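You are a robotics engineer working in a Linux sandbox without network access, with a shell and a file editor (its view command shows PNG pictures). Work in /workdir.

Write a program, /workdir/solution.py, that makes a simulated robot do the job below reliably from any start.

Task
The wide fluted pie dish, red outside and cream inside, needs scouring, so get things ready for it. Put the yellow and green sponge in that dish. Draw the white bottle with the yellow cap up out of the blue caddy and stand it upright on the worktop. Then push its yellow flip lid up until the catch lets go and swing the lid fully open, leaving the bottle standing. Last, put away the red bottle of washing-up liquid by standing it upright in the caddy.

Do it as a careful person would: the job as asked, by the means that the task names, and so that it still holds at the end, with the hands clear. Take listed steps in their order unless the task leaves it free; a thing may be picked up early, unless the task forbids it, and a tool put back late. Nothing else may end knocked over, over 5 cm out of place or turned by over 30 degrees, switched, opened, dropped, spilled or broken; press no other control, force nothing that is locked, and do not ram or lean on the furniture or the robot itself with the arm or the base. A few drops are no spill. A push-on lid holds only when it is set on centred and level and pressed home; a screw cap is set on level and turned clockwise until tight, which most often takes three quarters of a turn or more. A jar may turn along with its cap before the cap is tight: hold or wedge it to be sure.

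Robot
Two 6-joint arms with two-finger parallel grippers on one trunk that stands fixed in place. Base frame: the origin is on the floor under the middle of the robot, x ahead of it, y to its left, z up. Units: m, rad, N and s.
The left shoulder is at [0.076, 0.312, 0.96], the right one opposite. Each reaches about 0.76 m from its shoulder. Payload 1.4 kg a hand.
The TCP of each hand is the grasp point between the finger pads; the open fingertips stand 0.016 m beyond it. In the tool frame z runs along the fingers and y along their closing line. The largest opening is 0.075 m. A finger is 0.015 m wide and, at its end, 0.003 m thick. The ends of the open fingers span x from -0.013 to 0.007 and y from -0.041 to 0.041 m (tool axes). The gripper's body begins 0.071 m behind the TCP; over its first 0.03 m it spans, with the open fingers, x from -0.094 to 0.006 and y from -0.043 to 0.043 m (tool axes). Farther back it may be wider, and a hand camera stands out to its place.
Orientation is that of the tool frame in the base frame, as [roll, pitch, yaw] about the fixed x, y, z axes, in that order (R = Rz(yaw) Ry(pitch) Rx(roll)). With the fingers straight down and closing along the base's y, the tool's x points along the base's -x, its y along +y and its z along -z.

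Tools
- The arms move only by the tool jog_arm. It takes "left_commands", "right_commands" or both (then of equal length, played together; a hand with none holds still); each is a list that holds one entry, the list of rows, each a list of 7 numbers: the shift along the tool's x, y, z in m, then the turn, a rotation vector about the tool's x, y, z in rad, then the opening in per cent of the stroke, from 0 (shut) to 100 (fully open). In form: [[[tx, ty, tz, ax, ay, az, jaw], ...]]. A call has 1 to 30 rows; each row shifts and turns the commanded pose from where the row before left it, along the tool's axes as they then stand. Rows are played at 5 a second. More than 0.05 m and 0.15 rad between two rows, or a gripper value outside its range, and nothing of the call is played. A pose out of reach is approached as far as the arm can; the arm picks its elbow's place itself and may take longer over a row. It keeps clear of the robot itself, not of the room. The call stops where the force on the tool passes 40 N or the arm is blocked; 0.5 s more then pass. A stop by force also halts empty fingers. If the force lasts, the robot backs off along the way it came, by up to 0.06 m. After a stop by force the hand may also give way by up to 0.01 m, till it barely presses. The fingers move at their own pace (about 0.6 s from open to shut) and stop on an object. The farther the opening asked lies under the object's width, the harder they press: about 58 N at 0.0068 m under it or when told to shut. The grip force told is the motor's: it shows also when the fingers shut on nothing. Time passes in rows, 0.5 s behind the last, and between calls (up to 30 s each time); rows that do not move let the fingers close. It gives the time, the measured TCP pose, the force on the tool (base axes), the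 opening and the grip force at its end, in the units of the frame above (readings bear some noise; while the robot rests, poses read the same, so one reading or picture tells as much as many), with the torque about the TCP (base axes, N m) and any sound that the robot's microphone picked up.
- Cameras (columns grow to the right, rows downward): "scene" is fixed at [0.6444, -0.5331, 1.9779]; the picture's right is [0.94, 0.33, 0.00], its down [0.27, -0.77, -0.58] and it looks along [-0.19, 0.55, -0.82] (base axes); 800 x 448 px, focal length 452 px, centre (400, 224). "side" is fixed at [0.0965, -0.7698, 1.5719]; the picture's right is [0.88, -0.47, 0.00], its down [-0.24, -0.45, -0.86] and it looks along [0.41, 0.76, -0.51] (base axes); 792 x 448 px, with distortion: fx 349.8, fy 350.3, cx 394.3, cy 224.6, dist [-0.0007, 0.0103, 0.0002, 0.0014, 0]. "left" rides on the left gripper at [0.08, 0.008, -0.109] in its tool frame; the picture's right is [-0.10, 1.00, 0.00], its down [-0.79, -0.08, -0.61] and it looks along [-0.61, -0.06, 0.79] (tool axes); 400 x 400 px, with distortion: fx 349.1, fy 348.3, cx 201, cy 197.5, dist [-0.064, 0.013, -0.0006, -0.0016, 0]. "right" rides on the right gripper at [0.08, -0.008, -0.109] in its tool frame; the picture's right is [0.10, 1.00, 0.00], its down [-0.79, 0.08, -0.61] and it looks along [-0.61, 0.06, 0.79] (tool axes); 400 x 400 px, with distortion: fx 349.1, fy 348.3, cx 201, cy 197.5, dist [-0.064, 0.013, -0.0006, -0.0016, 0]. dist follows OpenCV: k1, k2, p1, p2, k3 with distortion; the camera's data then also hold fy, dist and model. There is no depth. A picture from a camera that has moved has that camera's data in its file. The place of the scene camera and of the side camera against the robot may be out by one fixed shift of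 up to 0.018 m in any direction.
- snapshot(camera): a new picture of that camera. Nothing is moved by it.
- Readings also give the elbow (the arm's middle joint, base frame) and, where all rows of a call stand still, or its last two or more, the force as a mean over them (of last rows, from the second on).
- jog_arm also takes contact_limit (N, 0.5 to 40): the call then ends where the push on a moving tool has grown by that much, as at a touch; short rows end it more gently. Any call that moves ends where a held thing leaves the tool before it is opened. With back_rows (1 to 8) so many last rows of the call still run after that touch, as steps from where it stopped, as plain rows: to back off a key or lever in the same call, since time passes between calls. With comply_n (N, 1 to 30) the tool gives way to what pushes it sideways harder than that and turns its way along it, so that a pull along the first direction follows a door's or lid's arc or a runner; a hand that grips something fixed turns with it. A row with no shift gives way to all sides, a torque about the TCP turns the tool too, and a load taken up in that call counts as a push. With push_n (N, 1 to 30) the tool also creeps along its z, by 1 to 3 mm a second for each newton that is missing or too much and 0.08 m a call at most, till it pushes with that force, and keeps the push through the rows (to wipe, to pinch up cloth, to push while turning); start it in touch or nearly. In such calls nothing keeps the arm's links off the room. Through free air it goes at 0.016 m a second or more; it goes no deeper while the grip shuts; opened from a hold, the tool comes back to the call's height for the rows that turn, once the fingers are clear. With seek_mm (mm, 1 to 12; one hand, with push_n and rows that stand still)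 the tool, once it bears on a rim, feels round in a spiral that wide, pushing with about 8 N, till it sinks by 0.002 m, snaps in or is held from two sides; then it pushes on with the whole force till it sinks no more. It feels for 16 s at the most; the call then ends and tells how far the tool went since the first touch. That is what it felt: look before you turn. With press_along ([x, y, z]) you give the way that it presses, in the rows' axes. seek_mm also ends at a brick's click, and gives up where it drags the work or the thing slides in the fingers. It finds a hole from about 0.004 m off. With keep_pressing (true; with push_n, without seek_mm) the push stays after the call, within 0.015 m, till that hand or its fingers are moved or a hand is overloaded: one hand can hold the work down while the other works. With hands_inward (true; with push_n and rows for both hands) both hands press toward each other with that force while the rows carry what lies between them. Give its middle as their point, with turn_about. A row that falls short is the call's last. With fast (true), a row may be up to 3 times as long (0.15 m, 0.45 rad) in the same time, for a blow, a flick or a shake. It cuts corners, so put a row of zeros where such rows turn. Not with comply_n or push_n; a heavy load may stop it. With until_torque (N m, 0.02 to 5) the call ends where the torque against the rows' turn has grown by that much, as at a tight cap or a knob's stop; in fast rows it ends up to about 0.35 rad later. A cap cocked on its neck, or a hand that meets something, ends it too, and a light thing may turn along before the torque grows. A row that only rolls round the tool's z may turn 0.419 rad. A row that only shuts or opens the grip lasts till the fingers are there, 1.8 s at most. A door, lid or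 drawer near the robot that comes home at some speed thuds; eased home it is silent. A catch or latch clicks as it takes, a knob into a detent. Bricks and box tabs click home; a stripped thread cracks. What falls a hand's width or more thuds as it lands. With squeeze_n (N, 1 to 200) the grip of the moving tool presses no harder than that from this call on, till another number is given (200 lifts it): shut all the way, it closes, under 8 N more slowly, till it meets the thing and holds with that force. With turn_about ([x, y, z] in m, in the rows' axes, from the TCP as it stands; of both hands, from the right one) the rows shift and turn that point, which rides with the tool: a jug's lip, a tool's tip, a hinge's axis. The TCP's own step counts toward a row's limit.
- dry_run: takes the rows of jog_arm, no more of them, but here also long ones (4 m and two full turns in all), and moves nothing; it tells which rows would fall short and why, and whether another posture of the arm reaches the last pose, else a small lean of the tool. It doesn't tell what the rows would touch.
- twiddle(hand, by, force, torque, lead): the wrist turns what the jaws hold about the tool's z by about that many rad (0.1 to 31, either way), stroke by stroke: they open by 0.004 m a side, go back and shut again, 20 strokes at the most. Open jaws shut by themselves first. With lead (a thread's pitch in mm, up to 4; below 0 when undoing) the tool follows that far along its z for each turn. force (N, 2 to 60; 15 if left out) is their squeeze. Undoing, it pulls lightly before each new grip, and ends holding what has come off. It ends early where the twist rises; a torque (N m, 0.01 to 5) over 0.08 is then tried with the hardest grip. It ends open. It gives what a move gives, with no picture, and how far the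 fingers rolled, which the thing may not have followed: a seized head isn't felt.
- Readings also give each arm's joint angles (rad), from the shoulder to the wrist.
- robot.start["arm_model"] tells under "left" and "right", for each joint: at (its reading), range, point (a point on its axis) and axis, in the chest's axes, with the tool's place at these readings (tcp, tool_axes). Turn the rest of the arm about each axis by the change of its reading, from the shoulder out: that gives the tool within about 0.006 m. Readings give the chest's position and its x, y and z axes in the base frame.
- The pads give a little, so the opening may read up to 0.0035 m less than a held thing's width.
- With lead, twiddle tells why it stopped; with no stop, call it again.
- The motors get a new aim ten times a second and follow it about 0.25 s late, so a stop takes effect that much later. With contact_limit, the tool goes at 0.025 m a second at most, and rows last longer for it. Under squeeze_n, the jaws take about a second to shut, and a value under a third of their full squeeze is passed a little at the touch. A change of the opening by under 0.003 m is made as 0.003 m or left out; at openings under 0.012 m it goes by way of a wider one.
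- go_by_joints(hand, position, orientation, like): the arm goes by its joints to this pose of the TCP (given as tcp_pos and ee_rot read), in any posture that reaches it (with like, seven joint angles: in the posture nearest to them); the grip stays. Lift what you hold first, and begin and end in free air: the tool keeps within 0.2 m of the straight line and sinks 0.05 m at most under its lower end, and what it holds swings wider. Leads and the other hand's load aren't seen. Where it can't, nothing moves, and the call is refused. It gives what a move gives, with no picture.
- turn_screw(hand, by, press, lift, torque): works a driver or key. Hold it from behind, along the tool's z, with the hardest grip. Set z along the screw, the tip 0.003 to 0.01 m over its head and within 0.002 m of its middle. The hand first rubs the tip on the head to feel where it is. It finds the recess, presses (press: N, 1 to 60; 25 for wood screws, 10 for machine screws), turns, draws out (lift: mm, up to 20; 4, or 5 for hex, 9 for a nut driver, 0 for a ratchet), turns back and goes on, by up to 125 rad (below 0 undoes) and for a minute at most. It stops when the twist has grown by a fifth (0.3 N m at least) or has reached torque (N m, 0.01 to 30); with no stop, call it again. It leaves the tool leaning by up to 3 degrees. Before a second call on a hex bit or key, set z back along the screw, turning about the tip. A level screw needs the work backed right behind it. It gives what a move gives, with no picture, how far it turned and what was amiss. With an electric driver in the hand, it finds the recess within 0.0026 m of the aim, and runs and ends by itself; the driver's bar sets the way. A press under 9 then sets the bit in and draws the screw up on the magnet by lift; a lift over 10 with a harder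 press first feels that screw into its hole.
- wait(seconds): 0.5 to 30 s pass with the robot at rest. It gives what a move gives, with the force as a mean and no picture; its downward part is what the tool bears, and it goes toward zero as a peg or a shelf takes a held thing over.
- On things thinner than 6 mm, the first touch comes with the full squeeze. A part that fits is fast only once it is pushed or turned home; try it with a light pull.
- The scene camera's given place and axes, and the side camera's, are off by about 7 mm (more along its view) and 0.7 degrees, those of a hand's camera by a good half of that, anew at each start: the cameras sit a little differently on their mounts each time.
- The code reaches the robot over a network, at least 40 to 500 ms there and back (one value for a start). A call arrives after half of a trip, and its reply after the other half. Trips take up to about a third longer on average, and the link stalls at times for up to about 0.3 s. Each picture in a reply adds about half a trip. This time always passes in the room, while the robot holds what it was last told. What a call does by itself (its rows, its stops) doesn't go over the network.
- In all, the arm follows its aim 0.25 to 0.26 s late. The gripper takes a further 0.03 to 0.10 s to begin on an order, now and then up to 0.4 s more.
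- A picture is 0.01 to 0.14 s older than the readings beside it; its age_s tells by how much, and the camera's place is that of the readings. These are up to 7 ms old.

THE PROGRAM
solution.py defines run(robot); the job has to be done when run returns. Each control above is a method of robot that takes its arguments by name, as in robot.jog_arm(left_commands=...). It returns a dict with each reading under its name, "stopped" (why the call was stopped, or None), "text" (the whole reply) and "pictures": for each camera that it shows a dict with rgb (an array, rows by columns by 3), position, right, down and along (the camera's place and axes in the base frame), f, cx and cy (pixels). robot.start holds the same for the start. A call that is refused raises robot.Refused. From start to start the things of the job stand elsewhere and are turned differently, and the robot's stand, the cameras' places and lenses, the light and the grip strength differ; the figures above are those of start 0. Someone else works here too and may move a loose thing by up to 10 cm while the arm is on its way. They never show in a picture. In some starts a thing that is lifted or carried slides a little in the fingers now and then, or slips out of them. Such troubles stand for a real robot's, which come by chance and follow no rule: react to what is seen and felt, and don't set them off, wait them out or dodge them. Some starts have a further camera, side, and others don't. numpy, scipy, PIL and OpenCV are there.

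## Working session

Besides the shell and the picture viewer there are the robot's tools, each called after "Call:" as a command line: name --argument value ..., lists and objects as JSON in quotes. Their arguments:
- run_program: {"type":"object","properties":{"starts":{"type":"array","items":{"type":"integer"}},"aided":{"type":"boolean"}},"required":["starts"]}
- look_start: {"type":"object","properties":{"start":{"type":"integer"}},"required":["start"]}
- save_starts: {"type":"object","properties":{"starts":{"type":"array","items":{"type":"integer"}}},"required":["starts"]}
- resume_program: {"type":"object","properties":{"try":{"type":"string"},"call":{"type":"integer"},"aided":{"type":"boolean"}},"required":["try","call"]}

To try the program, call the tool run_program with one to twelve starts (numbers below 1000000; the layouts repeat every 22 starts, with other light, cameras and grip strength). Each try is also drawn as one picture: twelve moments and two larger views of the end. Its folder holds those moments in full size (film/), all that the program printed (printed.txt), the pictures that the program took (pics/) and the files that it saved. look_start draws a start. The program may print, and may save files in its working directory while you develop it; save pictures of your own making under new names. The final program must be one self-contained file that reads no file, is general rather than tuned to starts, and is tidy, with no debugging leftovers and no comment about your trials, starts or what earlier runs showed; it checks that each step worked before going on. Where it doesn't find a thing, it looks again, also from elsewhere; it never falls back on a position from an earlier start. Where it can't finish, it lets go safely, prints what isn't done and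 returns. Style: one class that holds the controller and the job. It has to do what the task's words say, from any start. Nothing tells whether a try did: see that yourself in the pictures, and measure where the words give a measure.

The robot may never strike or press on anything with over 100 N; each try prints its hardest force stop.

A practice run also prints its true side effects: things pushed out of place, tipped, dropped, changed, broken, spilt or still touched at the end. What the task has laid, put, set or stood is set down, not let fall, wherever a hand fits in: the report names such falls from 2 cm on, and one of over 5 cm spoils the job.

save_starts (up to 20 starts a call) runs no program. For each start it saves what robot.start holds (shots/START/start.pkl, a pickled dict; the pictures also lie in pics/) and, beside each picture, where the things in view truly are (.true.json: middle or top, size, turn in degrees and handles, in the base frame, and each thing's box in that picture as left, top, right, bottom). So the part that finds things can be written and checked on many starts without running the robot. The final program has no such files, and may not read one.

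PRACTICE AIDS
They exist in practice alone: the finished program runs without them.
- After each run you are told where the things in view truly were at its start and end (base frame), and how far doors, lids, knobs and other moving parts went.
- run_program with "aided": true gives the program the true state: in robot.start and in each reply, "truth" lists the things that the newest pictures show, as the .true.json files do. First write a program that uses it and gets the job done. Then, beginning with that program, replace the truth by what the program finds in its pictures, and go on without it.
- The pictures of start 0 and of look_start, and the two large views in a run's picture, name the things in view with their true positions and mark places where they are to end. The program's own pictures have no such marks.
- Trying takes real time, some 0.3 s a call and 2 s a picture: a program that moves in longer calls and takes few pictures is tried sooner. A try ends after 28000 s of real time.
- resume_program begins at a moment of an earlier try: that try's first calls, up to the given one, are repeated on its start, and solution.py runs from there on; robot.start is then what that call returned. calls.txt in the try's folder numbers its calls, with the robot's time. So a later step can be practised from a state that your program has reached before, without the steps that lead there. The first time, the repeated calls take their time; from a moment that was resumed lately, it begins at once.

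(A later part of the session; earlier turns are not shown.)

```bash
cd /workdir && cat src/c_vision.py
```

```text
# ---------------------------------------------------------------- pictures

def make_view(picture):
    """A picture with its camera. axes holds the camera's right, down and along as rows; error is how far off it may
    show a known thing; glint is the width in pixels up to which a gap in a colour is taken for a highlight."""
    rgb = cv2.GaussianBlur(np.asarray(picture['rgb'], np.float32), (0, 0), 0.7)
    pixels = rgb[::4, ::4].reshape(-1, 3) + 1
    grey = pixels[(pixels.min(1) > 0.65 * pixels.max(1)) & (pixels.max(1) < 245)]
    rgb /= np.median(np.vstack([grey / grey.mean(1, keepdims=True), np.ones((100, 3))]), 0)
    return SimpleNamespace(
        rgb=rgb, clear=np.ones(rgb.shape[:2], np.float32), colours={}, error=0.003, glint=1,
        position=np.array(picture['position'], float),
        axes=Rotation.from_matrix([picture['right'], picture['down'], picture['along']]).as_matrix(),
        focal=np.array([picture['f'], picture.get('fy', picture['f'])]),
        centre=np.array([picture['cx'], picture['cy']]), dist=np.array(picture.get('dist', np.zeros(5)), float))


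def project(view, points):
    local = (points - view.position) @ view.axes.T
    xy = np.clip(local[..., :2] / np.maximum(local[..., 2:], 0.005), -2.5, 2.5)
    x, y = xy[..., 0], xy[..., 1]
    r2 = x * x + y * y
    k1, k2, p1, p2, k3 = view.dist
    gain = 1 + r2 * (k1 + r2 * (k2 + r2 * k3))
    bent = np.stack([x * gain + 2 * p1 * x * y + p2 * (r2 + 2 * x * x),
                     y * gain + 2 * p2 * x * y + p1 * (r2 + 2 * y * y)], -1)
    return bent * view.focal + view.centre


def paint(view, image, points, value):
    """Fill the part of an image that a convex body covers."""
    cv2.fillConvexPoly(image, cv2.convexHull(np.round(project(view, points)).astype(np.int32)), value)


def hide(view, points):
    """Mark the part of the picture behind a convex body as telling nothing."""
    paint(view, view.clear, points, 0)


def sample(image, pixels):
    """Image values at fractional pixels; zero outside the picture."""
    flat = pixels.reshape(-1, 2).astype(np.float32)
    count = len(flat)
    flat = np.pad(flat, ((0, 1024 - count % 1024), (0, 0)))
    values = cv2.remap(image, flat.reshape(-1, 1024, 2), None, cv2.INTER_LINEAR, borderValue=0)
    return values.ravel()[:count].reshape(pixels.shape[:-1])


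def colour(view, name):
    """How strongly each pixel shows the colour, and whether it counts as that colour."""
    if name not in view.colours:
        r, g, b = np.moveaxis(view.rgb, 2, 0)
        if name == 'foam':
            strength = np.minimum(r, g)
            member = (colour(view, 'yellow')[1] > 0) | (strength > 185)
        elif name == 'blue':
            strength = b - r
            member = (strength > 0.33 * b + 6) & (b - g > 0.17 * b + 2)
        elif name == 'red':
            strength = r - np.maximum(g, b)
            member = strength > 0.45 * r + 8
        elif name == 'yellow':
            strength = np.minimum(r, g) - b
            member = (strength > 0.26 * r + 8) & (g > 0.66 * r)
        elif name == 'green':
            strength = np.minimum(g - (r + b) / 2, g - r)
            member = (g - (r + b) / 2 > 0.05 * g + 3) & (g - r > 0.03 * g + 1) & (r < 185)
        elif name == 'pale':
            strength = view.rgb.min(2)
            member = (strength > 100) & (strength > 0.6 * view.rgb.max(2))
        else:
            strength = -60 * np.log(g + 10)
            member = g < 0.8 * cv2.dilate(g, np.ones((15, 15), np.uint8))
        images = strength, member.astype(np.float32)
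        if name in ('yellow', 'red', 'blue'):
            kernel = cv2.getStructuringElement(cv2.MORPH_ELLIPSE, (view.glint, view.glint))
            images = [cv2.morphologyEx(image, cv2.MORPH_CLOSE, kernel) for image in images]
        view.colours[name] = images
    return view.colours[name]


def outline(view, shape, state, count=90):
    """Points on a shape's silhouette (in its own frame), their outward normals in the picture and their colours."""
    pose = frame_of(state)
    pixels = [project(view, carried(pose, points)) for _, points in shape]
    hulls = [cv2.convexHull(p.astype(np.float32), returnPoints=False)[:, 0] for p in pixels]
    sides = [np.roll(p[hull], -1, 0) - p[hull] for p, hull in zip(pixels, hulls)]
    lengths = [np.linalg.norm(side, axis=1) + 1e-9 for side in sides]
    normals = [np.c_[side[:, 1], -side[:, 0]] / length[:, None] for side, length in zip(sides, lengths)]
    spacing = np.clip(np.linalg.norm([length.sum() for length in lengths]) / count, 1.5, 400 / count)
    depths = [np.linalg.norm(carried(pose, points).mean(0) - view.position) for _, points in shape]
    found = []
    for i, (name, points) in enumerate(shape):
        ends = np.cumsum(lengths[i])
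        along = np.arange(0, ends[-1], spacing)
        side = np.searchsorted(ends, along, 'right')
        part = (1 - (ends[side] - along) / lengths[i][side])[:, None]
        spots = points[hulls[i][side]] * (1 - part) + points[np.roll(hulls[i], -1)[side]] * part
        border = project(view, carried(pose, spots))
        keep = np.ones(len(spots), bool)
        for j, (other, _) in enumerate(shape):
            if j != i and not (name in ('green', 'red') and other != name and depths[i] < depths[j]):
                beyond = border + (1 + view.glint / 2 if other == name else 1.5) * normals[i][side]
                gap = ((beyond[:, None] - pixels[j][hulls[j]]) * normals[j]).sum(2).max(1)
                keep &= gap > (0 if other == name or j > i else -3)
        found.append((spots[keep], normals[i][side][keep], np.full(keep.sum(), name, object)))
    return [np.concatenate(column) for column in zip(*found)]


def shares(names, weights, pale):
    """How much each point of an outline counts: each colour alike, but pale less, as walls and shade mimic it."""
    weights = weights * [(pale if name == 'pale' else 1) / max(weights[names == name].sum(), 10) for name in names]
    return weights / max(weights.sum(), 1e-9)


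def search(view, shape, states, shifts, band):
    """Among the states, each moved by each shift, the one that best has the shape's colours just inside its
    silhouette and not just outside; what lies well below its origin counts little. Gives the score and that state."""
    depth = np.linalg.norm(placed(states[len(states) // 2], shape[0][1]).mean(0) - view.position)
    blur = np.clip(0.5 * band * view.focal[0] / depth, 0.5, 10)
    images = {name: cv2.GaussianBlur(colour(view, name)[1] * view.clear, (0, 0), blur) for name, _ in shape}
    found = [(0.0, states[0])]
    for state in states:
        spots, normals, names = outline(view, shape, state, 44)
        points, outward = placed(state, spots), band * normals @ view.axes[:2]
        weights = shares(names, np.exp(-(np.minimum(spots[:, 2], 0) / 0.03) ** 2), 0.25)
        score = np.zeros(len(shifts))
        for name in set(names):
            mine = names == name
            inside = sample(images[name], project(view, (points - outward)[mine] + shifts[:, None]))
            outside = sample(images[name], project(view, (points + outward)[mine] + shifts[:, None]))
            score += (inside - outside) @ weights[mine]
        found.append((score.max(), state + np.r_[shifts[score.argmax()], 0, 0, 0]))
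    return best(found)


def edges(view, name, pixels, normals, reach):
    """How far along each normal the colour ends; NaN where it does not within reach."""
    strength, member = colour(view, name)
    steps = np.arange(-reach - 3, reach + 3.1, 0.5)
    line = pixels[:, None] + steps[:, None] * normals[:, None]
    values, within, clear = sample(strength, line), sample(member, line), sample(view.clear, line)
    fall = np.maximum(values[:, 4:-8] - values[:, 8:-4], 0)
    wanted = (within[:, :-12] + within[:, 2:-10] > 0.8) & (within[:, 12:] < 0.6)
    if name == 'pale':
        values = np.array([sample(channel, line) for channel in cv2.split(view.rgb)])
        fall = np.linalg.norm(values[..., 4:-8] - values[..., 8:-4], axis=0)
        wanted = (fall > 8) & (fall >= np.roll(fall, 1, 1)) & (fall >= np.roll(fall, -1, 1))
    steps = steps[6:-6]
    merit = fall * wanted * (clear[:, 12:] > 0.9) * np.exp(-0.5 * (steps / reach) ** 2)
    weight = fall ** 2 * (abs(steps - steps[merit.argmax(1)][:, None]) < 1.6) + 1e-9
    return np.where(merit.max(1) > 2, (weight * steps).sum(1) / weight.sum(1), np.nan)


def fit(view, shape, state, prior, spread, reaches=(10, 7, 5, 3, 3, 3)):
    """Pull the shape's silhouette onto its colours' edges. Gives the state, and which share of its first colour's
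    edges was found."""
    spread, support = np.maximum(spread, 1e-6), 0.0
    for reach in reaches:
        spots, normals, names = outline(view, shape, state)
        pixels, *moved = project(view, placed(state + 1e-5 * np.eye(7, 6, -1), spots))
        misses = np.full(len(spots), np.nan)
        for name in set(names):
            mine = names == name
            misses[mine] = edges(view, name, pixels[mine], normals[mine], reach)
        seen = sample(view.clear, pixels) > 0.9
        good = seen & np.isfinite(misses)
        rows, misses = ((np.array(moved) - pixels) * normals).sum(2).T[good] / 1e-5, misses[good]
        main = names == shape[0][0]
        support = (abs(misses[main[good]]) < 2).sum() / max((seen & main).sum(), min(0.4 * main.sum(), 20), 1)
        share, change = 0.25 * good.sum() * shares(names, 1.0 * good, 0.8)[good], np.zeros(6)
        for scale in (0.7 * reach, 0.45 * reach, 0.3 * reach):
            weight = share / (1 + ((misses - rows @ change) / scale) ** 2) ** 2
            change = np.linalg.solve(rows.T @ (rows * weight[:, None]) + np.diag(spread ** -2),
                                     rows.T @ (weight * misses) + (prior - state) / spread ** 2)
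        state = state + change
    return state, support


def contrast(view, shape, state):
    """How well the picture's edges, of whatever colour, run along the shape's silhouette."""
    spots, normals, _ = outline(view, shape, state)
    pixels = project(view, placed(state, spots))
    steps = [sample(plane, pixels + 2 * normals) - sample(plane, pixels - 2 * normals) for plane in cv2.split(view.rgb)]
    seen = sample(view.clear, pixels)
    return np.sqrt(np.linalg.norm(steps, axis=0)) @ seen / max(seen.sum(), 1)


def places(thing, guess, reach, heights):
    """States and shifts that together cover the worktop within reach of a guess."""
    cells = int(np.ceil(reach / 0.13))
    middles, steps = np.linspace(-reach, reach, 2 * cells + 1)[1::2], np.arange(-reach, reach, 0.007 * cells) / cells
    states = guess + mesh(middles, middles, [0], np.radians(thing.yaws), [0], [0])
    on_worktop = abs(states[:, 0] - EDGE - 0.27) < 0.27 + reach / cells
    return states[on_worktop] if on_worktop.any() else states, mesh(steps, steps, heights)


def find(view, thing, guess, reach):
    """State of a thing that the scene camera shows within reach of a guess, or None."""
    score, state = search(view, thing.shape, *places(thing, guess, reach, [0]), thing.band)
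    spread = [0.02, 0.02, 0, 0.3 if len(thing.yaws) > 1 else 0, 0, 0]
    state, support = fit(view, thing.shape, state, state, spread, (10, 10, 8) if thing.name == 'caddy' else (4, 3, 3))
    if support < 0.35 or score * support < 0.09:
        return None
    plain = in_sight(view, thing.shape, state) > 0.5 and coverage(view, thing.shape, state) > 0
    return state if plain or distance(state, guess) < 0.03 else None


def find_by_hand(view, thing, guess, reach):
    """The same for a hand's camera, whose place and aim are less sure, and which tells little of far things."""
    lift = np.r_[thing.height * UP, 0, 0, 0]
    states, shifts = places(thing, guess + lift, reach, np.linspace(-view.error, view.error, 5))
    _, state = search(view, raised(thing.shape, thing.height), states, shifts, 0.007)
    state, quality = locate(view, [thing.shape], thing.height, state - lift, [0], 0.05)
    plain = distance(state, view.position) < 0.6 and in_sight(view, thing.shape, state) > 0.35
    return np.r_[state[:4], 0, 0] if plain and quality > 0.3 else None


def area(view, state, points):
    """Mask of the pixels that a convex piece of a shape covers."""
    mask = np.zeros(view.clear.shape, np.uint8)
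    paint(view, mask, placed(state, points), 1)
    return mask


def coverage(view, shape, state):
    """How many pixels of a shape show its colours, less those that show no thing's colour at all."""
    bare = 1 - np.max([colour(view, name)[1] for name in ('red', 'blue', 'yellow', 'green', 'pale')], 0)
    votes = np.zeros_like(bare)
    for name, points in sorted(shape, key=lambda one: -np.linalg.norm(placed(state, one[1]).mean(0) - view.position)):
        votes = np.where(area(view, state, points), colour(view, name)[1] - bare, votes)
    return (votes * view.clear).sum()


def is_gone(view, shape, state):
    """Whether the picture mostly lacks the colour of a shape's first piece where that should show."""
    name, points = shape[0]
    return ((colour(view, name)[1] - 0.4) * area(view, state, points) * view.clear).sum() < 0


def in_sight(view, shape, state):
    """The share of a shape's silhouette that nothing is known to hide."""
    seen = sample(view.clear, project(view, placed(state, outline(view, shape, state)[0])))
    return seen.sum() / max(len(seen), 1)


def has_moved(view, thing, before, now):
    """Whether the picture speaks for a new state rather than the old one, even if that is partly hidden."""
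    if distance(before, now) < 2.2 * thing.band:
        return False
    old, new = (search(view, thing.shape, state[None], np.zeros((1, 3)), thing.band)[0] for state in (before, now))
    return (new > old + 0.4 * (1 - in_sight(view, thing.shape, before)) ** 2
            and contrast(view, thing.shape, now) > contrast(view, thing.shape, before))


def raised(shape, height):
    """The shape with its origin moved up to this height."""
    return [(name, points - height * UP) for name, points in shape]


def locate(view, shapes, height, guess, yaws, reach):
    """State of a thing that a hand's camera sees close by, within reach of a guess and in any of these shapes, and
    how well it fits. The hand's readings are some degrees off, so the thing seems to lean; the state is that of an
    upright thing with the same point at the given height, followed by that lean."""
    shapes = [raised(shape, height) for shape in shapes]
    guess = guess + np.r_[height * UP, 0, 0, 0]
    ray = unit(guess[:3] - view.position)
    view.glint = 1 + 2 * round(0.005 * view.focal[0] / np.linalg.norm(guess[:3] - view.position))
    across = unit(np.cross(ray, view.axes[0]))
    steps = np.arange(-reach, reach + 1e-6, 0.004)
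    layers = [mesh(steps, steps, [depth]) @ np.array([across, np.cross(ray, across), ray])
              for depth in np.linspace(-0.8, 0.8, 5) * reach]
    states = guess + np.outer(np.radians(yaws), np.eye(6)[3])
    _, state, shape = best((*search(view, shape, states, np.vstack(layers), 0.005), shape) for shape in shapes)
    prior, spread = np.r_[guess[:3], state[3:]], [reach / 2] * 3 + [0.3 if len(yaws) > 1 else 0.1, 0.06, 0.06]
    starts = [search(view, shape, prior[None], layer, 0.005) for layer in layers]
    fits = [(score, fit(view, shape, start, prior, spread)[0]) for score, start in starts]
    _, state, score = best((score * contrast(view, shape, state), state, score) for score, state in fits)
    leans = np.outer(np.arange(-9, 9.1, 0.5) * DEG, np.r_[0, 0, 0, 0, unit(ray[:2])])
    state = max(np.r_[state[:4], 0, 0] + leans, key=lambda state: contrast(view, shape, state))
    state, support = fit(view, shape, state, prior, spread, (4, 3, 3))
    return np.r_[state[:3] - height * UP, guess[3] + wrap(state[3] - guess[3], np.pi), state[4:]], score * support


def lid_angle(view, state):
    """How far the flip lid is open on the white bottle, for the state that locate has given."""
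    height, steps = THINGS['white bottle'].height, np.arange(-0.006, 0.0061, 0.002)
    states, shifts = state[None] + np.r_[height * UP, 0, 0, 0], mesh(steps, steps, steps)
    scores = [search(view, raised(white_bottle(angle)[:2], height), states, shifts, 0.002)[0] for angle in LID_ANGLES]
    return LID_ANGLES[np.argmax(scores)]
```

```bash
cd /workdir && cat src/d_arm.py src/e_room.py src/f_grips.py
```

```text
# ---------------------------------------------------------------- the arms

BASE = {'left': np.array([0.06, 0.3, 0.96]), 'right': np.array([0.06, -0.3, 0.96])}
OTHER = {'left': 'right', 'right': 'left'}
SHOULDER, UPPER, FORE, WRIST = 0.02, 0.264, np.hypot(0.245, 0.06), 0.074
CRANK = np.arctan2(0.06, 0.245)
WRIST_TO_TCP = np.array([0.044, 0.0, 0.166])
LOWEST = np.array([-2.0, -1.536, CRANK + 0.1, -1.536, -1.536, -2.06])
HIGHEST = np.array([2.0, 2.06, 3.05, 1.536, 1.536, 2.06])
STIFFNESS = np.array([80.0, 80.0, 80.0, 10.0, 10.0, 10.0])        # N m / rad
FRICTION = np.array([0.008, 0.014, 0.012, 0.007, 0.008, 0.006])   # rad that a moving joint trails its aim
STROKE = 0.075
DRIFT = np.array([0.025, 0.025, 0.035])                           # how far the readings' error varies with the posture
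HEAVY = 3.9             # a load that bends the wrist so far that jog_arm, unlike go_by_joints, stops as if blocked

# Corners of one open finger's tip, of that whole finger and of the palm, in the tool frame.
FINGERTIP = np.array([[0.0058, 0.0463, -0.014], [0.0055, 0.0428, 0.002], [0.005, 0.0402, 0.016],
                      [0.0042, 0.0378, 0.016], [-0.0065, 0.0376, 0.016], [-0.02, 0.0376, 0.001]])
FINGER = np.vstack([FINGERTIP, [[0.007, 0.066, -0.056], [0.007, 0.0376, -0.056], [-0.065, 0.0376, -0.04],
                                [-0.065, 0.06, -0.056]]])
PALM = mesh([-0.1, 0.007], [-0.07, 0.07], [-0.064, -0.07])
NAIL = (-0.0015, 0.0, 0.016)        # the end of the shut fingers
MIRROR = np.array([1, -1, 1])


def pointing(heading, pitch, roll=0.0):
    """Tool axes with the fingers along a heading and pitched down; at zero roll they close level, camera below."""
    heading, pitch, roll = np.broadcast_arrays(heading, pitch, roll)
    angles = np.stack([heading, pitch + np.pi / 2, roll], -1)
    return Rotation.from_euler('ZYZ', angles.reshape(-1, 3)).as_matrix().reshape(heading.shape + (3, 3))


def reaching(point, axes, spot):
    """The pose with these axes that puts a spot of the tool on a point."""
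    return frame(point - axes @ np.asarray(spot, float), axes)


def backed(pose, way):
    """The pose drawn back along the fingers."""
    return shifted(pose, -way * pose[..., :3, 2])


def facing(hand, out=0.22, height=0.22, pitch=30 * DEG, heading=0.0):
    """A pose in front of the worktop, facing it; by default the one in which the hand is parked."""
    return frame(BASE[hand] + out * level(heading) + height * UP, pointing(heading, pitch))


def forward(hand, joints):
    """The tool's pose, and a point on each joint's axis with its direction."""
    swing, lift, elbow, bend, side, roll = np.moveaxis(joints[..., None], -2, 0)
    out = level(swing[..., 0])
    across = np.cross(UP, out)
    shoulder = BASE[hand] + SHOULDER * out
    middle = shoulder + UPPER * (np.sin(lift) * out + np.cos(lift) * UP)
    slope = lift + elbow - CRANK
    cuff = middle + FORE * (np.sin(slope) * out + np.cos(slope) * UP)
    ahead = np.sin(lift + elbow + bend) * out + np.cos(lift + elbow + bend) * UP
    wrist = cuff + WRIST * ahead
    under = np.cross(across, ahead)
    z = np.cos(side) * ahead + np.sin(side) * across
    x = np.cos(roll) * under + np.sin(roll) * np.cross(z, under)
    axes = np.stack([x, np.cross(z, x), z], -1)
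    return (frame(wrist + axes @ WRIST_TO_TCP, axes),
            np.stack([BASE[hand] + 0 * out, shoulder, middle, cuff, wrist, wrist], -2),
            np.stack([UP + 0 * out, across, across, across, -under, z], -2))


def inverse(hand, pose):
    """Joint angles for a pose. Out of reach, the elbow comes out beyond its range, the more the farther."""
    x, z = pose[..., :3, 0], pose[..., :3, 2]
    wrist = pose[..., :3, 3] - pose[..., :3, :3] @ WRIST_TO_TCP - BASE[hand]
    swing = np.arctan2(wrist[..., 1], wrist[..., 0])
    out = level(swing)
    side = np.arcsin(np.clip((z * np.cross(UP, out)).sum(-1), -1, 1))
    pitch = np.arctan2(-z[..., 2], (z * out).sum(-1))
    under = -np.sin(pitch)[..., None] * out - np.cos(pitch)[..., None] * UP
    roll = np.arctan2((x * np.cross(z, under)).sum(-1), (x * under).sum(-1))
    far = (wrist * out).sum(-1) - SHOULDER - WRIST * np.cos(pitch)
    high = wrist[..., 2] + WRIST * np.sin(pitch)
    span = np.hypot(far, high)
    lift = np.arctan2(far, high) - np.arccos(np.clip((span ** 2 + UPPER ** 2 - FORE ** 2) / (2 * span * UPPER), -1, 1))
    elbow = CRANK + np.arccos(np.clip((span ** 2 - UPPER ** 2 - FORE ** 2) / (2 * UPPER * FORE), -1, 1))
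    bend = pitch + np.pi / 2 - lift - elbow
    return np.stack([swing, lift, elbow - 5 * np.maximum(span - UPPER - FORE, 0), bend, side, roll], -1)


def slack(joints):
    """How far the joints are from the nearest end of their ranges."""
    return np.minimum(joints - LOWEST, HIGHEST - joints).min(-1)


def spare_reach(joints):
    """How much farther the wrist would get with the elbow straight."""
    return (UPPER + FORE) * (1 - np.cos((joints[..., 2] - CRANK) / 2))


def yielding(hand, joints, force, spot=(0.0, 0.0, 0.0)):
    """How far each soft joint gives under a force that acts at a spot of the tool."""
    pose, points, axes = forward(hand, joints)
    lever = carried(pose, np.array([spot], float)) - points
    return (axes * np.cross(lever, np.asarray(force, float)[..., None, :])).sum(-1) / STIFFNESS


def rows_through(poses):
    """Rows for jog_arm that lead from each pose to the next: one each, or more where one would be too long."""
    for start, end in zip(poses, poses[1:]):
        way = max(np.linalg.norm((end - start)[:3, 3]) / 0.049, np.linalg.norm(turn_between(start, end)) / 0.148)
        for pose in straight(start, end, int(way) + 1):
            yield [*(pose - start)[:3, 3] @ start[:3, :3], *turn_between(start, pose)]
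            start = pose


def corners_of(postures):
    """The few postures of a path between which the joints can move evenly, and not too far at a time."""
    first = 0
    for last in range(1, len(postures)):
        chord, ways = postures[last] - postures[first], np.array(postures[first:last]) - postures[first]
        aside = ways - np.outer(ways @ chord, chord) / (chord @ chord + 1e-9)
        if abs(aside).max() > 0.015 or abs(chord).max() > 0.4:
            first = last - 1
            yield postures[first]
    yield postures[-1]


# ---------------------------------------------------------------- room to move

# Balls [x, y, z, radius] in the tool frame; a finger's are given for shut jaws.
FINGER_BALLS = np.array([[-0.001, 0.001, 0.010, 0.006], [-0.007, 0.002, -0.004, 0.011], [-0.005, 0.005, -0.024, 0.012],
                         [-0.03, 0.005, -0.024, 0.012], [-0.008, 0.013, -0.045, 0.015], [-0.05, 0.013, -0.045, 0.015]])
HAND_BALLS = np.vstack([mesh([-0.012, -0.05, -0.085], [-0.027, 0, 0.027], [-0.078], [0.02]),
                        mesh([-0.044], [0], [-0.11, -0.14, -0.17], [0.036]),
                        mesh([0, 0.025, 0.05], [0], [-0.123], [0.012]), [[0.081, 0, -0.118, 0.022]]])
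FINGERS = 2 * len(FINGER_BALLS)

# The worktop and the robot's trunk, each as a state with a block like those of the things.
FURNITURE = [(np.array([EDGE + 1, 0, 0, 0]), [1, 2, 0.001, 0, 0, 0]), (np.zeros(4), [0.05, 0.05, 0.05, 1, 0, 0])]

# The berth that a travelling arm should give the things, the other arm, and its own limits.
BERTHS = np.array([0.04, 0.025, 0.012])


def arm_balls(hand, joints, opening):
    """Centres and radii of balls that cover the fingers, then the hand and the forearm."""
    pose, points, _ = forward(hand, joints)
    finger = FINGER_BALLS + [0, opening / 2, 0, 0]
    balls = np.vstack([finger, finger * [*MIRROR, 1], HAND_BALLS])
    part = np.linspace(0, 1, 6)[:, None]
    forearm = points[..., 2:3, :] * (1 - part) + points[..., 3:4, :] * part
    return np.concatenate([carried(pose, balls[:, :3]), forearm], -2), np.r_[balls[:, 3], np.full(len(part), 0.045)]


def room(centres, radii, blocks):
    """Least distance from the balls to the blocks; below zero inside one."""
    xs, ys, zs = np.ascontiguousarray(np.moveaxis(centres - TOP * UP, -1, 0), np.float32)
    least = np.ones(xs.shape, np.float32)
    for state, (length, width, corner, height, wall, middle) in blocks:
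        x, y, yaw = (state[..., i, None].astype(np.float32) for i in (0, 1, 3))
        u = abs((xs - x) * np.cos(yaw) + (ys - y) * np.sin(yaw)) - (length - corner)
        v = abs((ys - y) * np.cos(yaw) - (xs - x) * np.sin(yaw) - middle) - (width - corner)
        beside = corner_distance(u, v) - corner
        least = np.minimum(least, corner_distance(abs(beside) - wall / 2 if wall else beside, zs - height))
    return (least - radii).min(-1)


def solid(blocks):
    return [(state, [*block[:4], 0, block[5]]) for state, block in blocks]


def corner_distance(u, v):
    """Signed distance from the quadrant in which u and v are both negative."""
    return np.sqrt(np.maximum(u, 0) ** 2 + np.maximum(v, 0) ** 2) + np.minimum(np.maximum(u, v), 0)


def apart(first, second):
    """Least distance between two sets of balls."""
    a, a_radii, b, b_radii = (array.astype(np.float32) for array in (*first, *second))
    squares = (a * a).sum(-1)[..., :, None] + (b * b).sum(-1)[..., None, :] - 2 * a @ np.swapaxes(b, -1, -2)
    return (np.sqrt(np.maximum(squares, 0)) - a_radii[:, None] - b_radii).min((-1, -2))


def crowding(margin):
    """Cost of a margin: 1 for none, falling off quickly with room to spare."""
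    return np.exp(-np.maximum(margin, 0) / 0.012) + np.maximum(-margin, 0) / 0.003


# ---------------------------------------------------------------- grips; all of these take stacks of choices as well

def nearest(heading, line):
    """Of the two ways along a line, the heading that is nearer to the given one."""
    return heading - wrap(heading - line, np.pi)


def grip_on(thing, state, choice):
    """The tool's pose on a thing, for a choice of [heading, pitch, roll, way off its middle]."""
    heading, pitch, roll, off = choice.T
    if thing.name == 'sponge':
        heading = nearest(heading, state[..., 3])
    point = state[..., :3] + (thing.height + 0.02 * abs(roll))[..., None] * UP - off[..., None] * level(heading)
    return reaching(point, turn(roll[..., None] * level(heading)) @ pointing(heading, pitch), thing.spot)


def held_as(thing, state, choice):
    """The tool's pose in the frame of the thing it holds; the pads take out the roll as they shut."""
    return np.linalg.inv(frame_of(state)) @ grip_on(thing, state, choice * [1, 1, 0, 1])


def landing(name, site, origin, grip, choice):
    """A held thing's poses over a site and on it, for a choice of [x, y, lean, way short, the hand's heading]."""
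    x, y, lean, short, heading = choice.T
    yaw = origin[..., 3]
    foot = origin[..., :3] + x[..., None] * level(yaw) + y[..., None] * level(yaw + np.pi / 2) + SITES[site].floor * UP
    upright = turn((heading - np.arctan2(-grip[..., 0, 1], grip[..., 1, 1]))[..., None] * UP)
    tipped = turn(lean[..., None] * level(heading - np.pi / 2)) @ upright
    leaning = frame(foot + 0.045 * np.sin(lean)[..., None] * UP, tipped)
    hover = shifted(leaning, SITES[site].lift * UP - short[..., None] * level(heading))
    return hover, leaning if name == 'sponge' else frame(foot, upright)


def holding(state, choice):
    """The left hand's pose on the white bottle's body, for a choice within LID_CHOICES."""
    height, pitch, _ = choice.T
    return frame_of(state) @ reaching(height[..., None] * UP, pointing(0.0, pitch), (0, 0, 0.008))


def lid_dislike(choice):
    """A steep left hand, or a right one with little slant, lets the left hand hide the cap from the right camera."""
    _, pitch, slant = choice.T
    return (pitch / (15 * DEG)) ** 2 + (slant / (14 * DEG) - 1) ** 2


def touching(state, choice, point, pitch=0.0):
    """The right hand's pose, flat on its side, with the end of its shut fingers at a point of the white bottle."""
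    return frame_of(state) @ reaching(np.array(point), pointing(np.pi / 2 + choice.T[2], pitch, np.pi / 2), NAIL)
```

```bash
cd /workdir && cat src/z1_motion.py src/z2_look.py
```

```text
# ---------------------------------------------------------------- the controller and the job

class Job:
    """Things are kept where the scene camera sees them; each arm has an offset from there to its own readings."""

    def __init__(self, robot):
        self.robot = robot
        self.reading = dict(robot.start)
        self.random = np.random.default_rng(0)
        self.things = {}                # each thing's state
        self.tilts = dict.fromkeys(THINGS, 0)
        self.shown = {}                 # where the scene camera last showed each thing
        self.unsure = set(THINGS)       # things that have to be seen again before their place is relied on
        self.vain_searches = 0
        self.lid = 0.0                  # the flip lid's angle when it was last seen
        self.lid_pushes, self.lid_swung = 0, False
        self.border = None              # y beyond which other things may stand on the worktop
        self.usual_offset = None
        self.legs = ()                  # the way that the held thing is to go
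        self.arms = {}
        for hand in BASE:
            pose = self.pose(hand)
            self.arms[hand] = SimpleNamespace(
                aim=pose, goal=inverse(hand, pose), sense=np.zeros(6), jaw=100.0, force=np.zeros(3), spot=np.zeros(3),
                offset=np.zeros(3), lean=np.zeros(3), mount=np.zeros(6), holds=None, grip=None)
            self.forget(hand)

    # ---- readings

    def pose(self, hand):
        axes = Rotation.from_euler('xyz', self.reading[hand + '_ee_rot']).as_matrix()
        return frame(self.reading[hand + '_tcp_pos'], axes)

    def joints(self, hand):
        return inverse(hand, self.pose(hand))

    def gap(self, hand):
        return self.reading[hand + '_finger_gap']

    def grips(self, hand):
        """Whether the hand still has what it has picked up."""
        return self.arms[hand].holds is not None and self.gap(hand) > 0.012

    def target(self, hand):
        """The pose that the tool was last sent to."""
        return forward(hand, self.arms[hand].goal)[0]

    def miss(self, hand):
        return (self.pose(hand) - self.target(hand))[:3, 3]

    # ---- moving

    def jog(self, hand, rows, **options):
        rows = [[*map(float, row), self.arms[hand].jaw] for row in rows]
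        self.reading.update(self.robot.jog_arm(**{hand + '_commands': [rows]}, **options))
        self.check_stop(hand)

    def go(self, hand, pose):
        """Command a pose outright."""
        self.reading.update(self.robot.go_by_joints(
            hand=hand, position=pose[:3, 3].tolist(), like=self.reading[hand + '_joint angles'],
            orientation=Rotation.from_matrix(pose[:3, :3]).as_euler('xyz').tolist()))
        self.arms[hand].aim = pose

    def relax(self, hand):
        """Go on from the pose that the tool has, whatever it was told before."""
        self.arms[hand].goal, self.arms[hand].force = self.joints(hand), np.zeros(3)
        self.go(hand, self.pose(hand))

    def check_stop(self, hand):
        reason = 'a row fell short' if 'out of reach' in self.reading['text'] else self.reading['stopped']
        if reason:
            self.relax(hand)
            raise RuntimeError(f'the {hand} arm stopped: {reason}')

    def play(self, hand, goals, force=None):
        """Lead the joints through the goals, aiming off for friction and for the force on the tool.

        Without a force the move is through free air, and where it ends teaches the arm's model."""
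        arm, free = self.arms[hand], force is None
        force = -arm.model[12] * UP if free else force
        goals = np.atleast_2d(goals)
        if slack(goals).min() < -0.02:
            raise RuntimeError(f'a pose is out of reach of the {hand} arm')
        forces = np.linspace(force if free else arm.force, force, len(goals) + 1)[1:]
        aims, before = [], self.joints(hand)
        for goal, give in zip(goals, yielding(hand, goals, forces, arm.spot)):
            moves = abs(goal - before) > 0.002
            arm.sense, before = np.where(moves, np.sign(goal - before), arm.sense), np.where(moves, goal, before)
            aims.append(np.clip(goal - give + arm.sense * arm.model[:6] + arm.model[6:12], LOWEST, HIGHEST))
        arm.goal, arm.force = goals[-1], force
        if arm.holds and force[2] < -HEAVY:
            for aim in corners_of(aims):
                self.go(hand, forward(hand, aim)[0])
                self.check_stop(hand)
        else:
            poses = [arm.aim, *forward(hand, np.array(aims))[0]]
            rows, arm.aim = [*rows_through(poses), np.zeros(6)], poses[-1]
            for first in range(0, len(rows), 30):
                self.jog(hand, rows[first:first + 30])
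        if arm.holds and not self.grips(hand):
            raise RuntimeError(f'the {arm.holds} has left the {hand} hand')
        if free:
            self.learn(hand)

    def forget(self, hand):
        """Start the arm's model afresh: each joint's friction and steady offset, and the weight in the hand."""
        arm = self.arms[hand]
        arm.model, arm.doubt = np.r_[FRICTION, np.zeros(7)], np.diag(np.r_[0.6 * FRICTION, 0.3 * FRICTION, 0] ** 2)

    def learn(self, hand):
        """Kalman step on the arm's model, from how far the resting joints stand off their aims."""
        arm, joints = self.arms[hand], self.joints(hand)
        rows = np.c_[np.diag(arm.sense), np.eye(6), -yielding(hand, joints, -UP, arm.spot)]
        arm.doubt += np.diag(np.r_[0.08 * FRICTION, 0.15 * FRICTION, 0] ** 2)
        gain = arm.doubt @ rows.T @ np.linalg.inv(rows @ arm.doubt @ rows.T + np.diag((0.3 * FRICTION) ** 2))
        arm.model += gain @ np.clip(inverse(hand, arm.aim) - joints - rows @ arm.model, -0.05, 0.05)
        arm.doubt -= gain @ rows @ arm.doubt

    def bear(self, hand, weight):
        """Tell the arm's model what the hand is expected to bear from now on."""
        arm = self.arms[hand]
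        arm.doubt[12, :] = arm.doubt[:, 12] = 0
        arm.model[12], arm.doubt[12, 12] = weight, (0.15 * weight) ** 2

    def line(self, hand, pose, step=0.025, force=None):
        """Move the tool straight to a pose, slowing down at the end."""
        start = self.target(hand)
        way = np.linalg.norm((pose - start)[:3, 3]) + 0.2 * np.linalg.norm(turn_between(start, pose))
        poses = straight(start, pose, 4 * (int(way / step) + 1))
        self.play(hand, inverse(hand, poses[[*range(2, len(poses), 4), -1]]), force)

    def swing(self, hand, *postures, step=0.11):
        """Move the joints evenly through these postures."""
        corners = np.array([self.arms[hand].goal, *postures])
        ways = np.r_[0, np.cumsum(abs(np.diff(corners, axis=0)).max(1) + 1e-6)]
        stops = np.linspace(0, ways[-1], int(ways[-1] / step) + 2)[1:]
        self.play(hand, np.transpose([np.interp(stops, ways, angles) for angles in corners.T]))

    def settle(self, hand, within):
        """In free air, aim again until the tool reads where it should be."""
        for _ in range(2):
            if np.linalg.norm(self.miss(hand)) > within:
                self.play(hand, self.arms[hand].goal)
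        if np.linalg.norm(self.miss(hand)) > 4 * within:
            raise RuntimeError(f'something is in the way of the {hand} arm')

    def jaws(self, hand, opening, squeeze=200):
        self.arms[hand].jaw = 100 * opening / STROKE
        self.jog(hand, np.zeros((3, 6)), squeeze_n=squeeze)

    def travel(self, hand, pose):
        """Move to a pose by a way that keeps clear of the things and of the other arm, and keeps a bottle upright."""
        arm, other = self.arms[hand], OTHER[hand]
        start, end = arm.goal, inverse(hand, pose)
        blocks, opening = self.blocks(hand, self.things, arm.holds), self.gap(hand)
        centres, radii = arm_balls(other, self.joints(other), self.gap(other))
        other_arm = centres + arm.offset - self.arms[other].offset, radii

        def corners(detours):
            return np.linspace(start, end, 4) + np.pad(detours.reshape(-1, 2, 6), ((0, 0), (1, 1), (0, 0)))

        def margins(detours, count):
            """Along each stretch, the room to the things, to the other arm and to the limits of arm and load."""
            joints = np.linspace(corners(detours)[:, :-1], corners(detours)[:, 1:], count + 1)[1:]
            things, limits = self.clearances(hand, joints, opening, blocks, arm.model[12])
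            if arm.holds:
                load = forward(hand, joints)[0] @ np.linalg.inv(arm.grip)
                things = np.minimum(things, self.load_margin(hand, self.thing(arm.holds), load, blocks + FURNITURE))
                if arm.holds != 'sponge':
                    limits = np.minimum(limits, 0.2 * (25 * DEG - np.arccos(np.clip(load[..., 2, 2], -1, 1))))
            return np.stack([things, apart(arm_balls(hand, joints, opening), other_arm), limits], -1)

        def cost(detours):
            lengths = np.linalg.norm(np.diff(corners(detours), axis=1), axis=2)
            return (lengths * (crowding(margins(detours, 9) - BERTHS).sum(-1).mean(0) + 0.2)).sum(1)

        detours = np.zeros((1, 12))
        for enough, spread in ((0.025, 0.3), (0.0, 0.6), (-0.02, 1.0)):
            if (margins(detours, 20) - BERTHS).min() < enough:
                found, least = minimise(cost, [(-spread, spread)] * 12, self.random, rounds=24, size=50)
                detours = found[None] if least < cost(detours)[0] else detours
        margin = margins(detours, 20).min(-1)
        if margin.min() < min(0, margin[0, 0, 0] - 0.003, margin[-1, 0, -1] - 0.003):
            raise RuntimeError(f'there is no clear way for the {hand} arm')
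        self.swing(hand, *corners(detours)[0, 1:], step=0.07 if arm.holds else 0.11)

    def park(self, hand):
        if abs(self.arms[hand].goal - inverse(hand, facing(hand))).max() > 0.01:
            self.travel(hand, facing(hand))

    # ---- looking

    def picture(self, camera):
        return self.robot.snapshot(camera=camera)['pictures'][camera]

    def calibrate(self, hand, picture):
        """Find how the hand's camera sits on its mount from where it shows the open fingertips; tell if it does."""
        pose, view = self.pose(hand), make_view(picture)
        view.position, view.axes = (view.position - pose[:3, 3]) @ pose[:3, :3], view.axes @ pose[:3, :3]
        tips, steps = [piece('dark', FINGERTIP), piece('dark', FINGERTIP * MIRROR)], np.arange(-0.009, 0.0091, 0.0015)
        _, state = search(view, tips, np.zeros((1, 6)), mesh(steps, steps, steps) @ view.axes, 0.0015)
        state, support = fit(view, tips, state, np.zeros(6), [0.006] * 3 + [0.008] * 3)
        if support > 0.5:
            self.arms[hand].mount = state
        return support > 0.5

    def hand_view(self, hand):
        view, pose = make_view(self.picture(hand)), self.pose(hand)
        mend = pose @ np.linalg.inv(pose @ frame_of(self.arms[hand].mount))
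        view.position, view.axes = carried(mend, view.position[None])[0], view.axes @ mend[:3, :3].T
        for other in BASE:
            finger, shift = FINGER + [0, (self.gap(other) - STROKE) / 2, 0], self.shift(hand) - self.shift(other)
            for part in (finger, finger * MIRROR, PALM):
                points = carried(self.pose(other), part) + shift[:3]
                if other == hand or ((points - view.position) @ view.axes[2]).min() > 0.01:
                    hide(view, points)
        view.clear = cv2.erode(view.clear, np.ones((5, 5), np.uint8))
        return view

    def shift(self, hand):
        """What to add to a state to have it in terms of one arm's readings."""
        return np.r_[self.arms[hand].offset, 0, 0, 0]

    def known(self, hand, name):
        return self.things[name] + self.shift(hand)

    def held_state(self, hand):
        """State of the held thing, going by the arm's readings."""
        pose = self.pose(hand) @ np.linalg.inv(self.arms[hand].grip)
        return np.r_[state_of(pose)[:4], np.cross(UP, pose[:3, 2])[:2]] - self.shift(hand)

    def put(self, name, state):
        """Take a thing as resting on whatever is under this state."""
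        self.things[name] = np.r_[state[:4], 0, 0]
        self.things[name][2] = TOP + SITES[self.site_of(name)].floor

    def site_of(self, name):
        """What a thing stands on."""
        x, y, _ = abs(carried(np.linalg.inv(frame_of(self.things['caddy'])), self.things[name][None, :3])[0])
        if x < 0.18 and y < 0.13:
            return 'caddy'
        return 'dish' if distance(self.things[name], self.things['dish']) < 0.12 else 'worktop'

    def thing(self, name):
        return posture(name, self.tilts[name], self.lid)

    def screened(self, view, name, wholly=False):
        """The view without the bottles that may hide a thing; wholly, without all that may be taken for a bottle."""
        view = SimpleNamespace(**{**vars(view), 'clear': view.clear.copy()})
        states = {other: state for other, state in self.things.items() if other not in self.unsure}
        states.update({arm.holds: self.held_state(hand) for hand, arm in self.arms.items() if arm.holds})
        depth = distance(self.things[name], view.position) if name in BOTTLES and name in self.things else np.inf
        for other, state in states.items():
            behind = distance(state, view.position) > depth
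            if other != name and (other in BOTTLES and not behind or wholly and other != 'caddy'):
                for block in self.thing(other).blocks:
                    hide(view, placed(state, around(block, view.error)))
        return view

    def recognise(self, view, name, finder, tilts):
        """A thing's state and tilt in a picture, or None. If it doesn't show where it was, it is sought farther off,
        at each of these tilts."""
        guess, rest = self.things.get(name), self.screened(view, name, name in BOTTLES)
        if guess is None:
            found = [(finder(rest, self.thing(name), np.array([EDGE + 0.27, -0.05, TOP, -np.pi / 2, 0, 0]), 0.65), 0)]
        else:
            found = [(finder(view, self.thing(name), guess, 0.12), self.tilts[name])]
            if found[0][0] is None or distance(found[0][0], guess) > 0.03:
                found.append((finder(view, self.thing(name), guess, 0.02), self.tilts[name]))
                found += [(finder(rest, posture(name, tilt, self.lid), guess, 0.26), tilt) for tilt in tilts]
        rated = [(coverage(view, posture(name, tilt, self.lid).shape, state) * (0.8 if tilt else 1), state, tilt)
                 for state, tilt in found if state is not None]
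        return best(rated)[1:] if rated else None

    def survey(self, at_rest=False):
        """Look for changes with the scene camera. Gives the farthest that anything is off its expected place."""
        view = make_view(self.picture('scene'))
        disc = ring(1, 1, 0, count=12) @ view.axes
        for hand, arm in self.arms.items():
            for centre, radius in zip(*arm_balls(hand, self.joints(hand), self.gap(hand))):
                hide(view, centre - arm.offset + (radius + 0.008) * disc)
        held = {arm.holds: hand for hand, arm in self.arms.items()}
        names = sorted(BOTTLES, key=lambda name: distance(self.things.get(name, view.position), view.position))
        return max(self.follow(held[name], view) if name in held else self.check(name, view, at_rest)
                   for name in [*names, 'caddy', 'dish', 'sponge'])

    def check(self, name, view, at_rest):
        """Bring a thing up to date with the scene camera's view, and give how far it has moved. If that shows it as
        before, it stays as it is known, since a hand's camera may have seen it better."""
        view, thing, before = self.screened(view, name), self.thing(name), self.shown.get(name)
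        due = at_rest and (name in self.unsure or in_sight(view, thing.shape, self.things[name]) > 0.5)
        found = self.recognise(view, name, find, thing.tilts if due else [])
        if found and (before is None or found[1] != before[1] or has_moved(view, thing, before[0], found[0])):
            way = distance(self.things.get(name, found[0]), found[0])
            self.shown[name], self.things[name], self.tilts[name] = found, found[0].copy(), found[1]
            self.unsure.discard(name)
            return way
        if before and due and not found and is_gone(view, thing.shape, before[0]):
            self.doubt(name)
        return 0.0

    def doubt(self, name):
        """Take a thing's place as unknown until any camera shows it."""
        self.unsure.add(name)
        self.shown.pop(name, None)

    def follow(self, hand, view):
        """Keep track of the held thing, and give how far off the scene camera shows it. Only the red bottle shows
        well enough in the hand to correct the arm's offset by it, and only across the line of sight."""
        arm, name, state = self.arms[hand], self.arms[hand].holds, self.held_state(hand)
        seen = find(view, self.thing(name), state, 0.05) if name == 'red bottle' else None
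        across = unit(np.cross(UP, state[:3] - view.position))
        off = 0.0 if seen is None else np.clip((state - seen)[:3] @ across, -0.02, 0.02)
        arm.offset = arm.offset + off * across
        self.put(name, self.held_state(hand))
        return abs(off)

    def look_for(self, name):
        """Search the worktop for a thing with the hands' cameras, beginning toward where it was."""
        last = self.things.get(name, np.array([EDGE + 0.1, -0.2]))
        looks = [(hand, inward * angle * DEG) for hand, inward in (('right', 1), ('left', -1)) for angle in (0, 25, 50)]
        height, pitch = (0.22, 35 * DEG) if name in BOTTLES else (0.16, 60 * DEG)
        for hand, heading in sorted(looks, key=lambda look: distance(BASE[look[0]] + 0.45 * level(look[1]), last)):
            self.travel(hand, facing(hand, 0.26, height, pitch, heading))
            view = self.hand_view(hand)
            view.position, view.error = view.position - self.arms[hand].offset, 0.025
            found = self.recognise(self.screened(view, name), name, find_by_hand, THINGS[name].tilts)
            if found:
                self.things[name], self.tilts[name] = found
                self.unsure.discard(name)
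            self.park(hand)
            if found:
                return
        self.doubt(name)
        self.vain_searches += 1
        raise RuntimeError(f'the {name} is nowhere to be seen')

    def take_stock(self):
        """With the hands out of the way, find where everything is."""
        self.survey(at_rest=True)
        for name in sorted(self.unsure):
            self.look_for(name)
        for name in ('sponge', *BOTTLES):
            self.put(name, self.things[name])
        if self.border is None:
            self.border = min(state[1] for state in self.things.values()) - 0.14

    def register(self):
        """Tie the scene camera to the arms by a look at a bottle from above, where nothing is in the way."""
        self.survey(at_rest=True)
        hand, name = ('right', 'red bottle') if 'red bottle' in self.things else ('left', 'white bottle')
        if name in self.unsure:
            self.look_for(name)
        cap = self.things[name][:3] + THINGS[name].height * UP
        heading = np.arctan2(*(cap - BASE[hand])[[1, 0]])
        self.travel(hand, reaching(cap, pointing(heading, 45 * DEG), (-0.02, 0, 0.12)))
        self.sight(hand, name, 0.08)
        self.park(hand)
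        self.arms[OTHER[hand]].offset = self.usual_offset = self.arms[hand].offset * [1, 1, 0]

    def sight(self, hand, name, reach, height=None):
        """Look at a thing with a hand's camera and correct that arm's offset by it, as far as that is plausible, and
        the thing's state by the rest. Gives by how much the thing's state has changed for that arm."""
        arm, thing, guess, view = self.arms[hand], self.thing(name), self.known(hand, name), self.hand_view(hand)
        any_lid = name == 'white bottle' and self.lid_pushes > 0
        shapes = [white_bottle(angle) for angle in LID_ANGLES] if any_lid else [thing.shape]
        yaws = thing.yaws if reach > 0.03 and name == 'sponge' else [0]
        state, quality = locate(view, shapes, thing.height, guess, yaws, reach)
        if quality < 0.14 or np.linalg.norm((state - guess)[:3]) > 1.5 * reach + 0.01:
            self.unsure.add(name)
            raise RuntimeError(f'the {hand} camera does not show the {name} where it should be')
        self.unsure.discard(name)
        if any_lid:
            self.lid = lid_angle(view, state)
        arm.lean = np.r_[state[4:], 0]
        state[:3] += np.cross(arm.lean, UP) * ((height or thing.height) - thing.height)
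        arm.offset = arm.offset + (state - guess)[:3]
        if self.usual_offset is not None:
            arm.offset = np.clip(arm.offset, self.usual_offset - DRIFT, self.usual_offset + DRIFT)
        self.things[name] = np.r_[state[:4], 0, 0] - self.shift(hand)
        return (state - guess)[:4]
```

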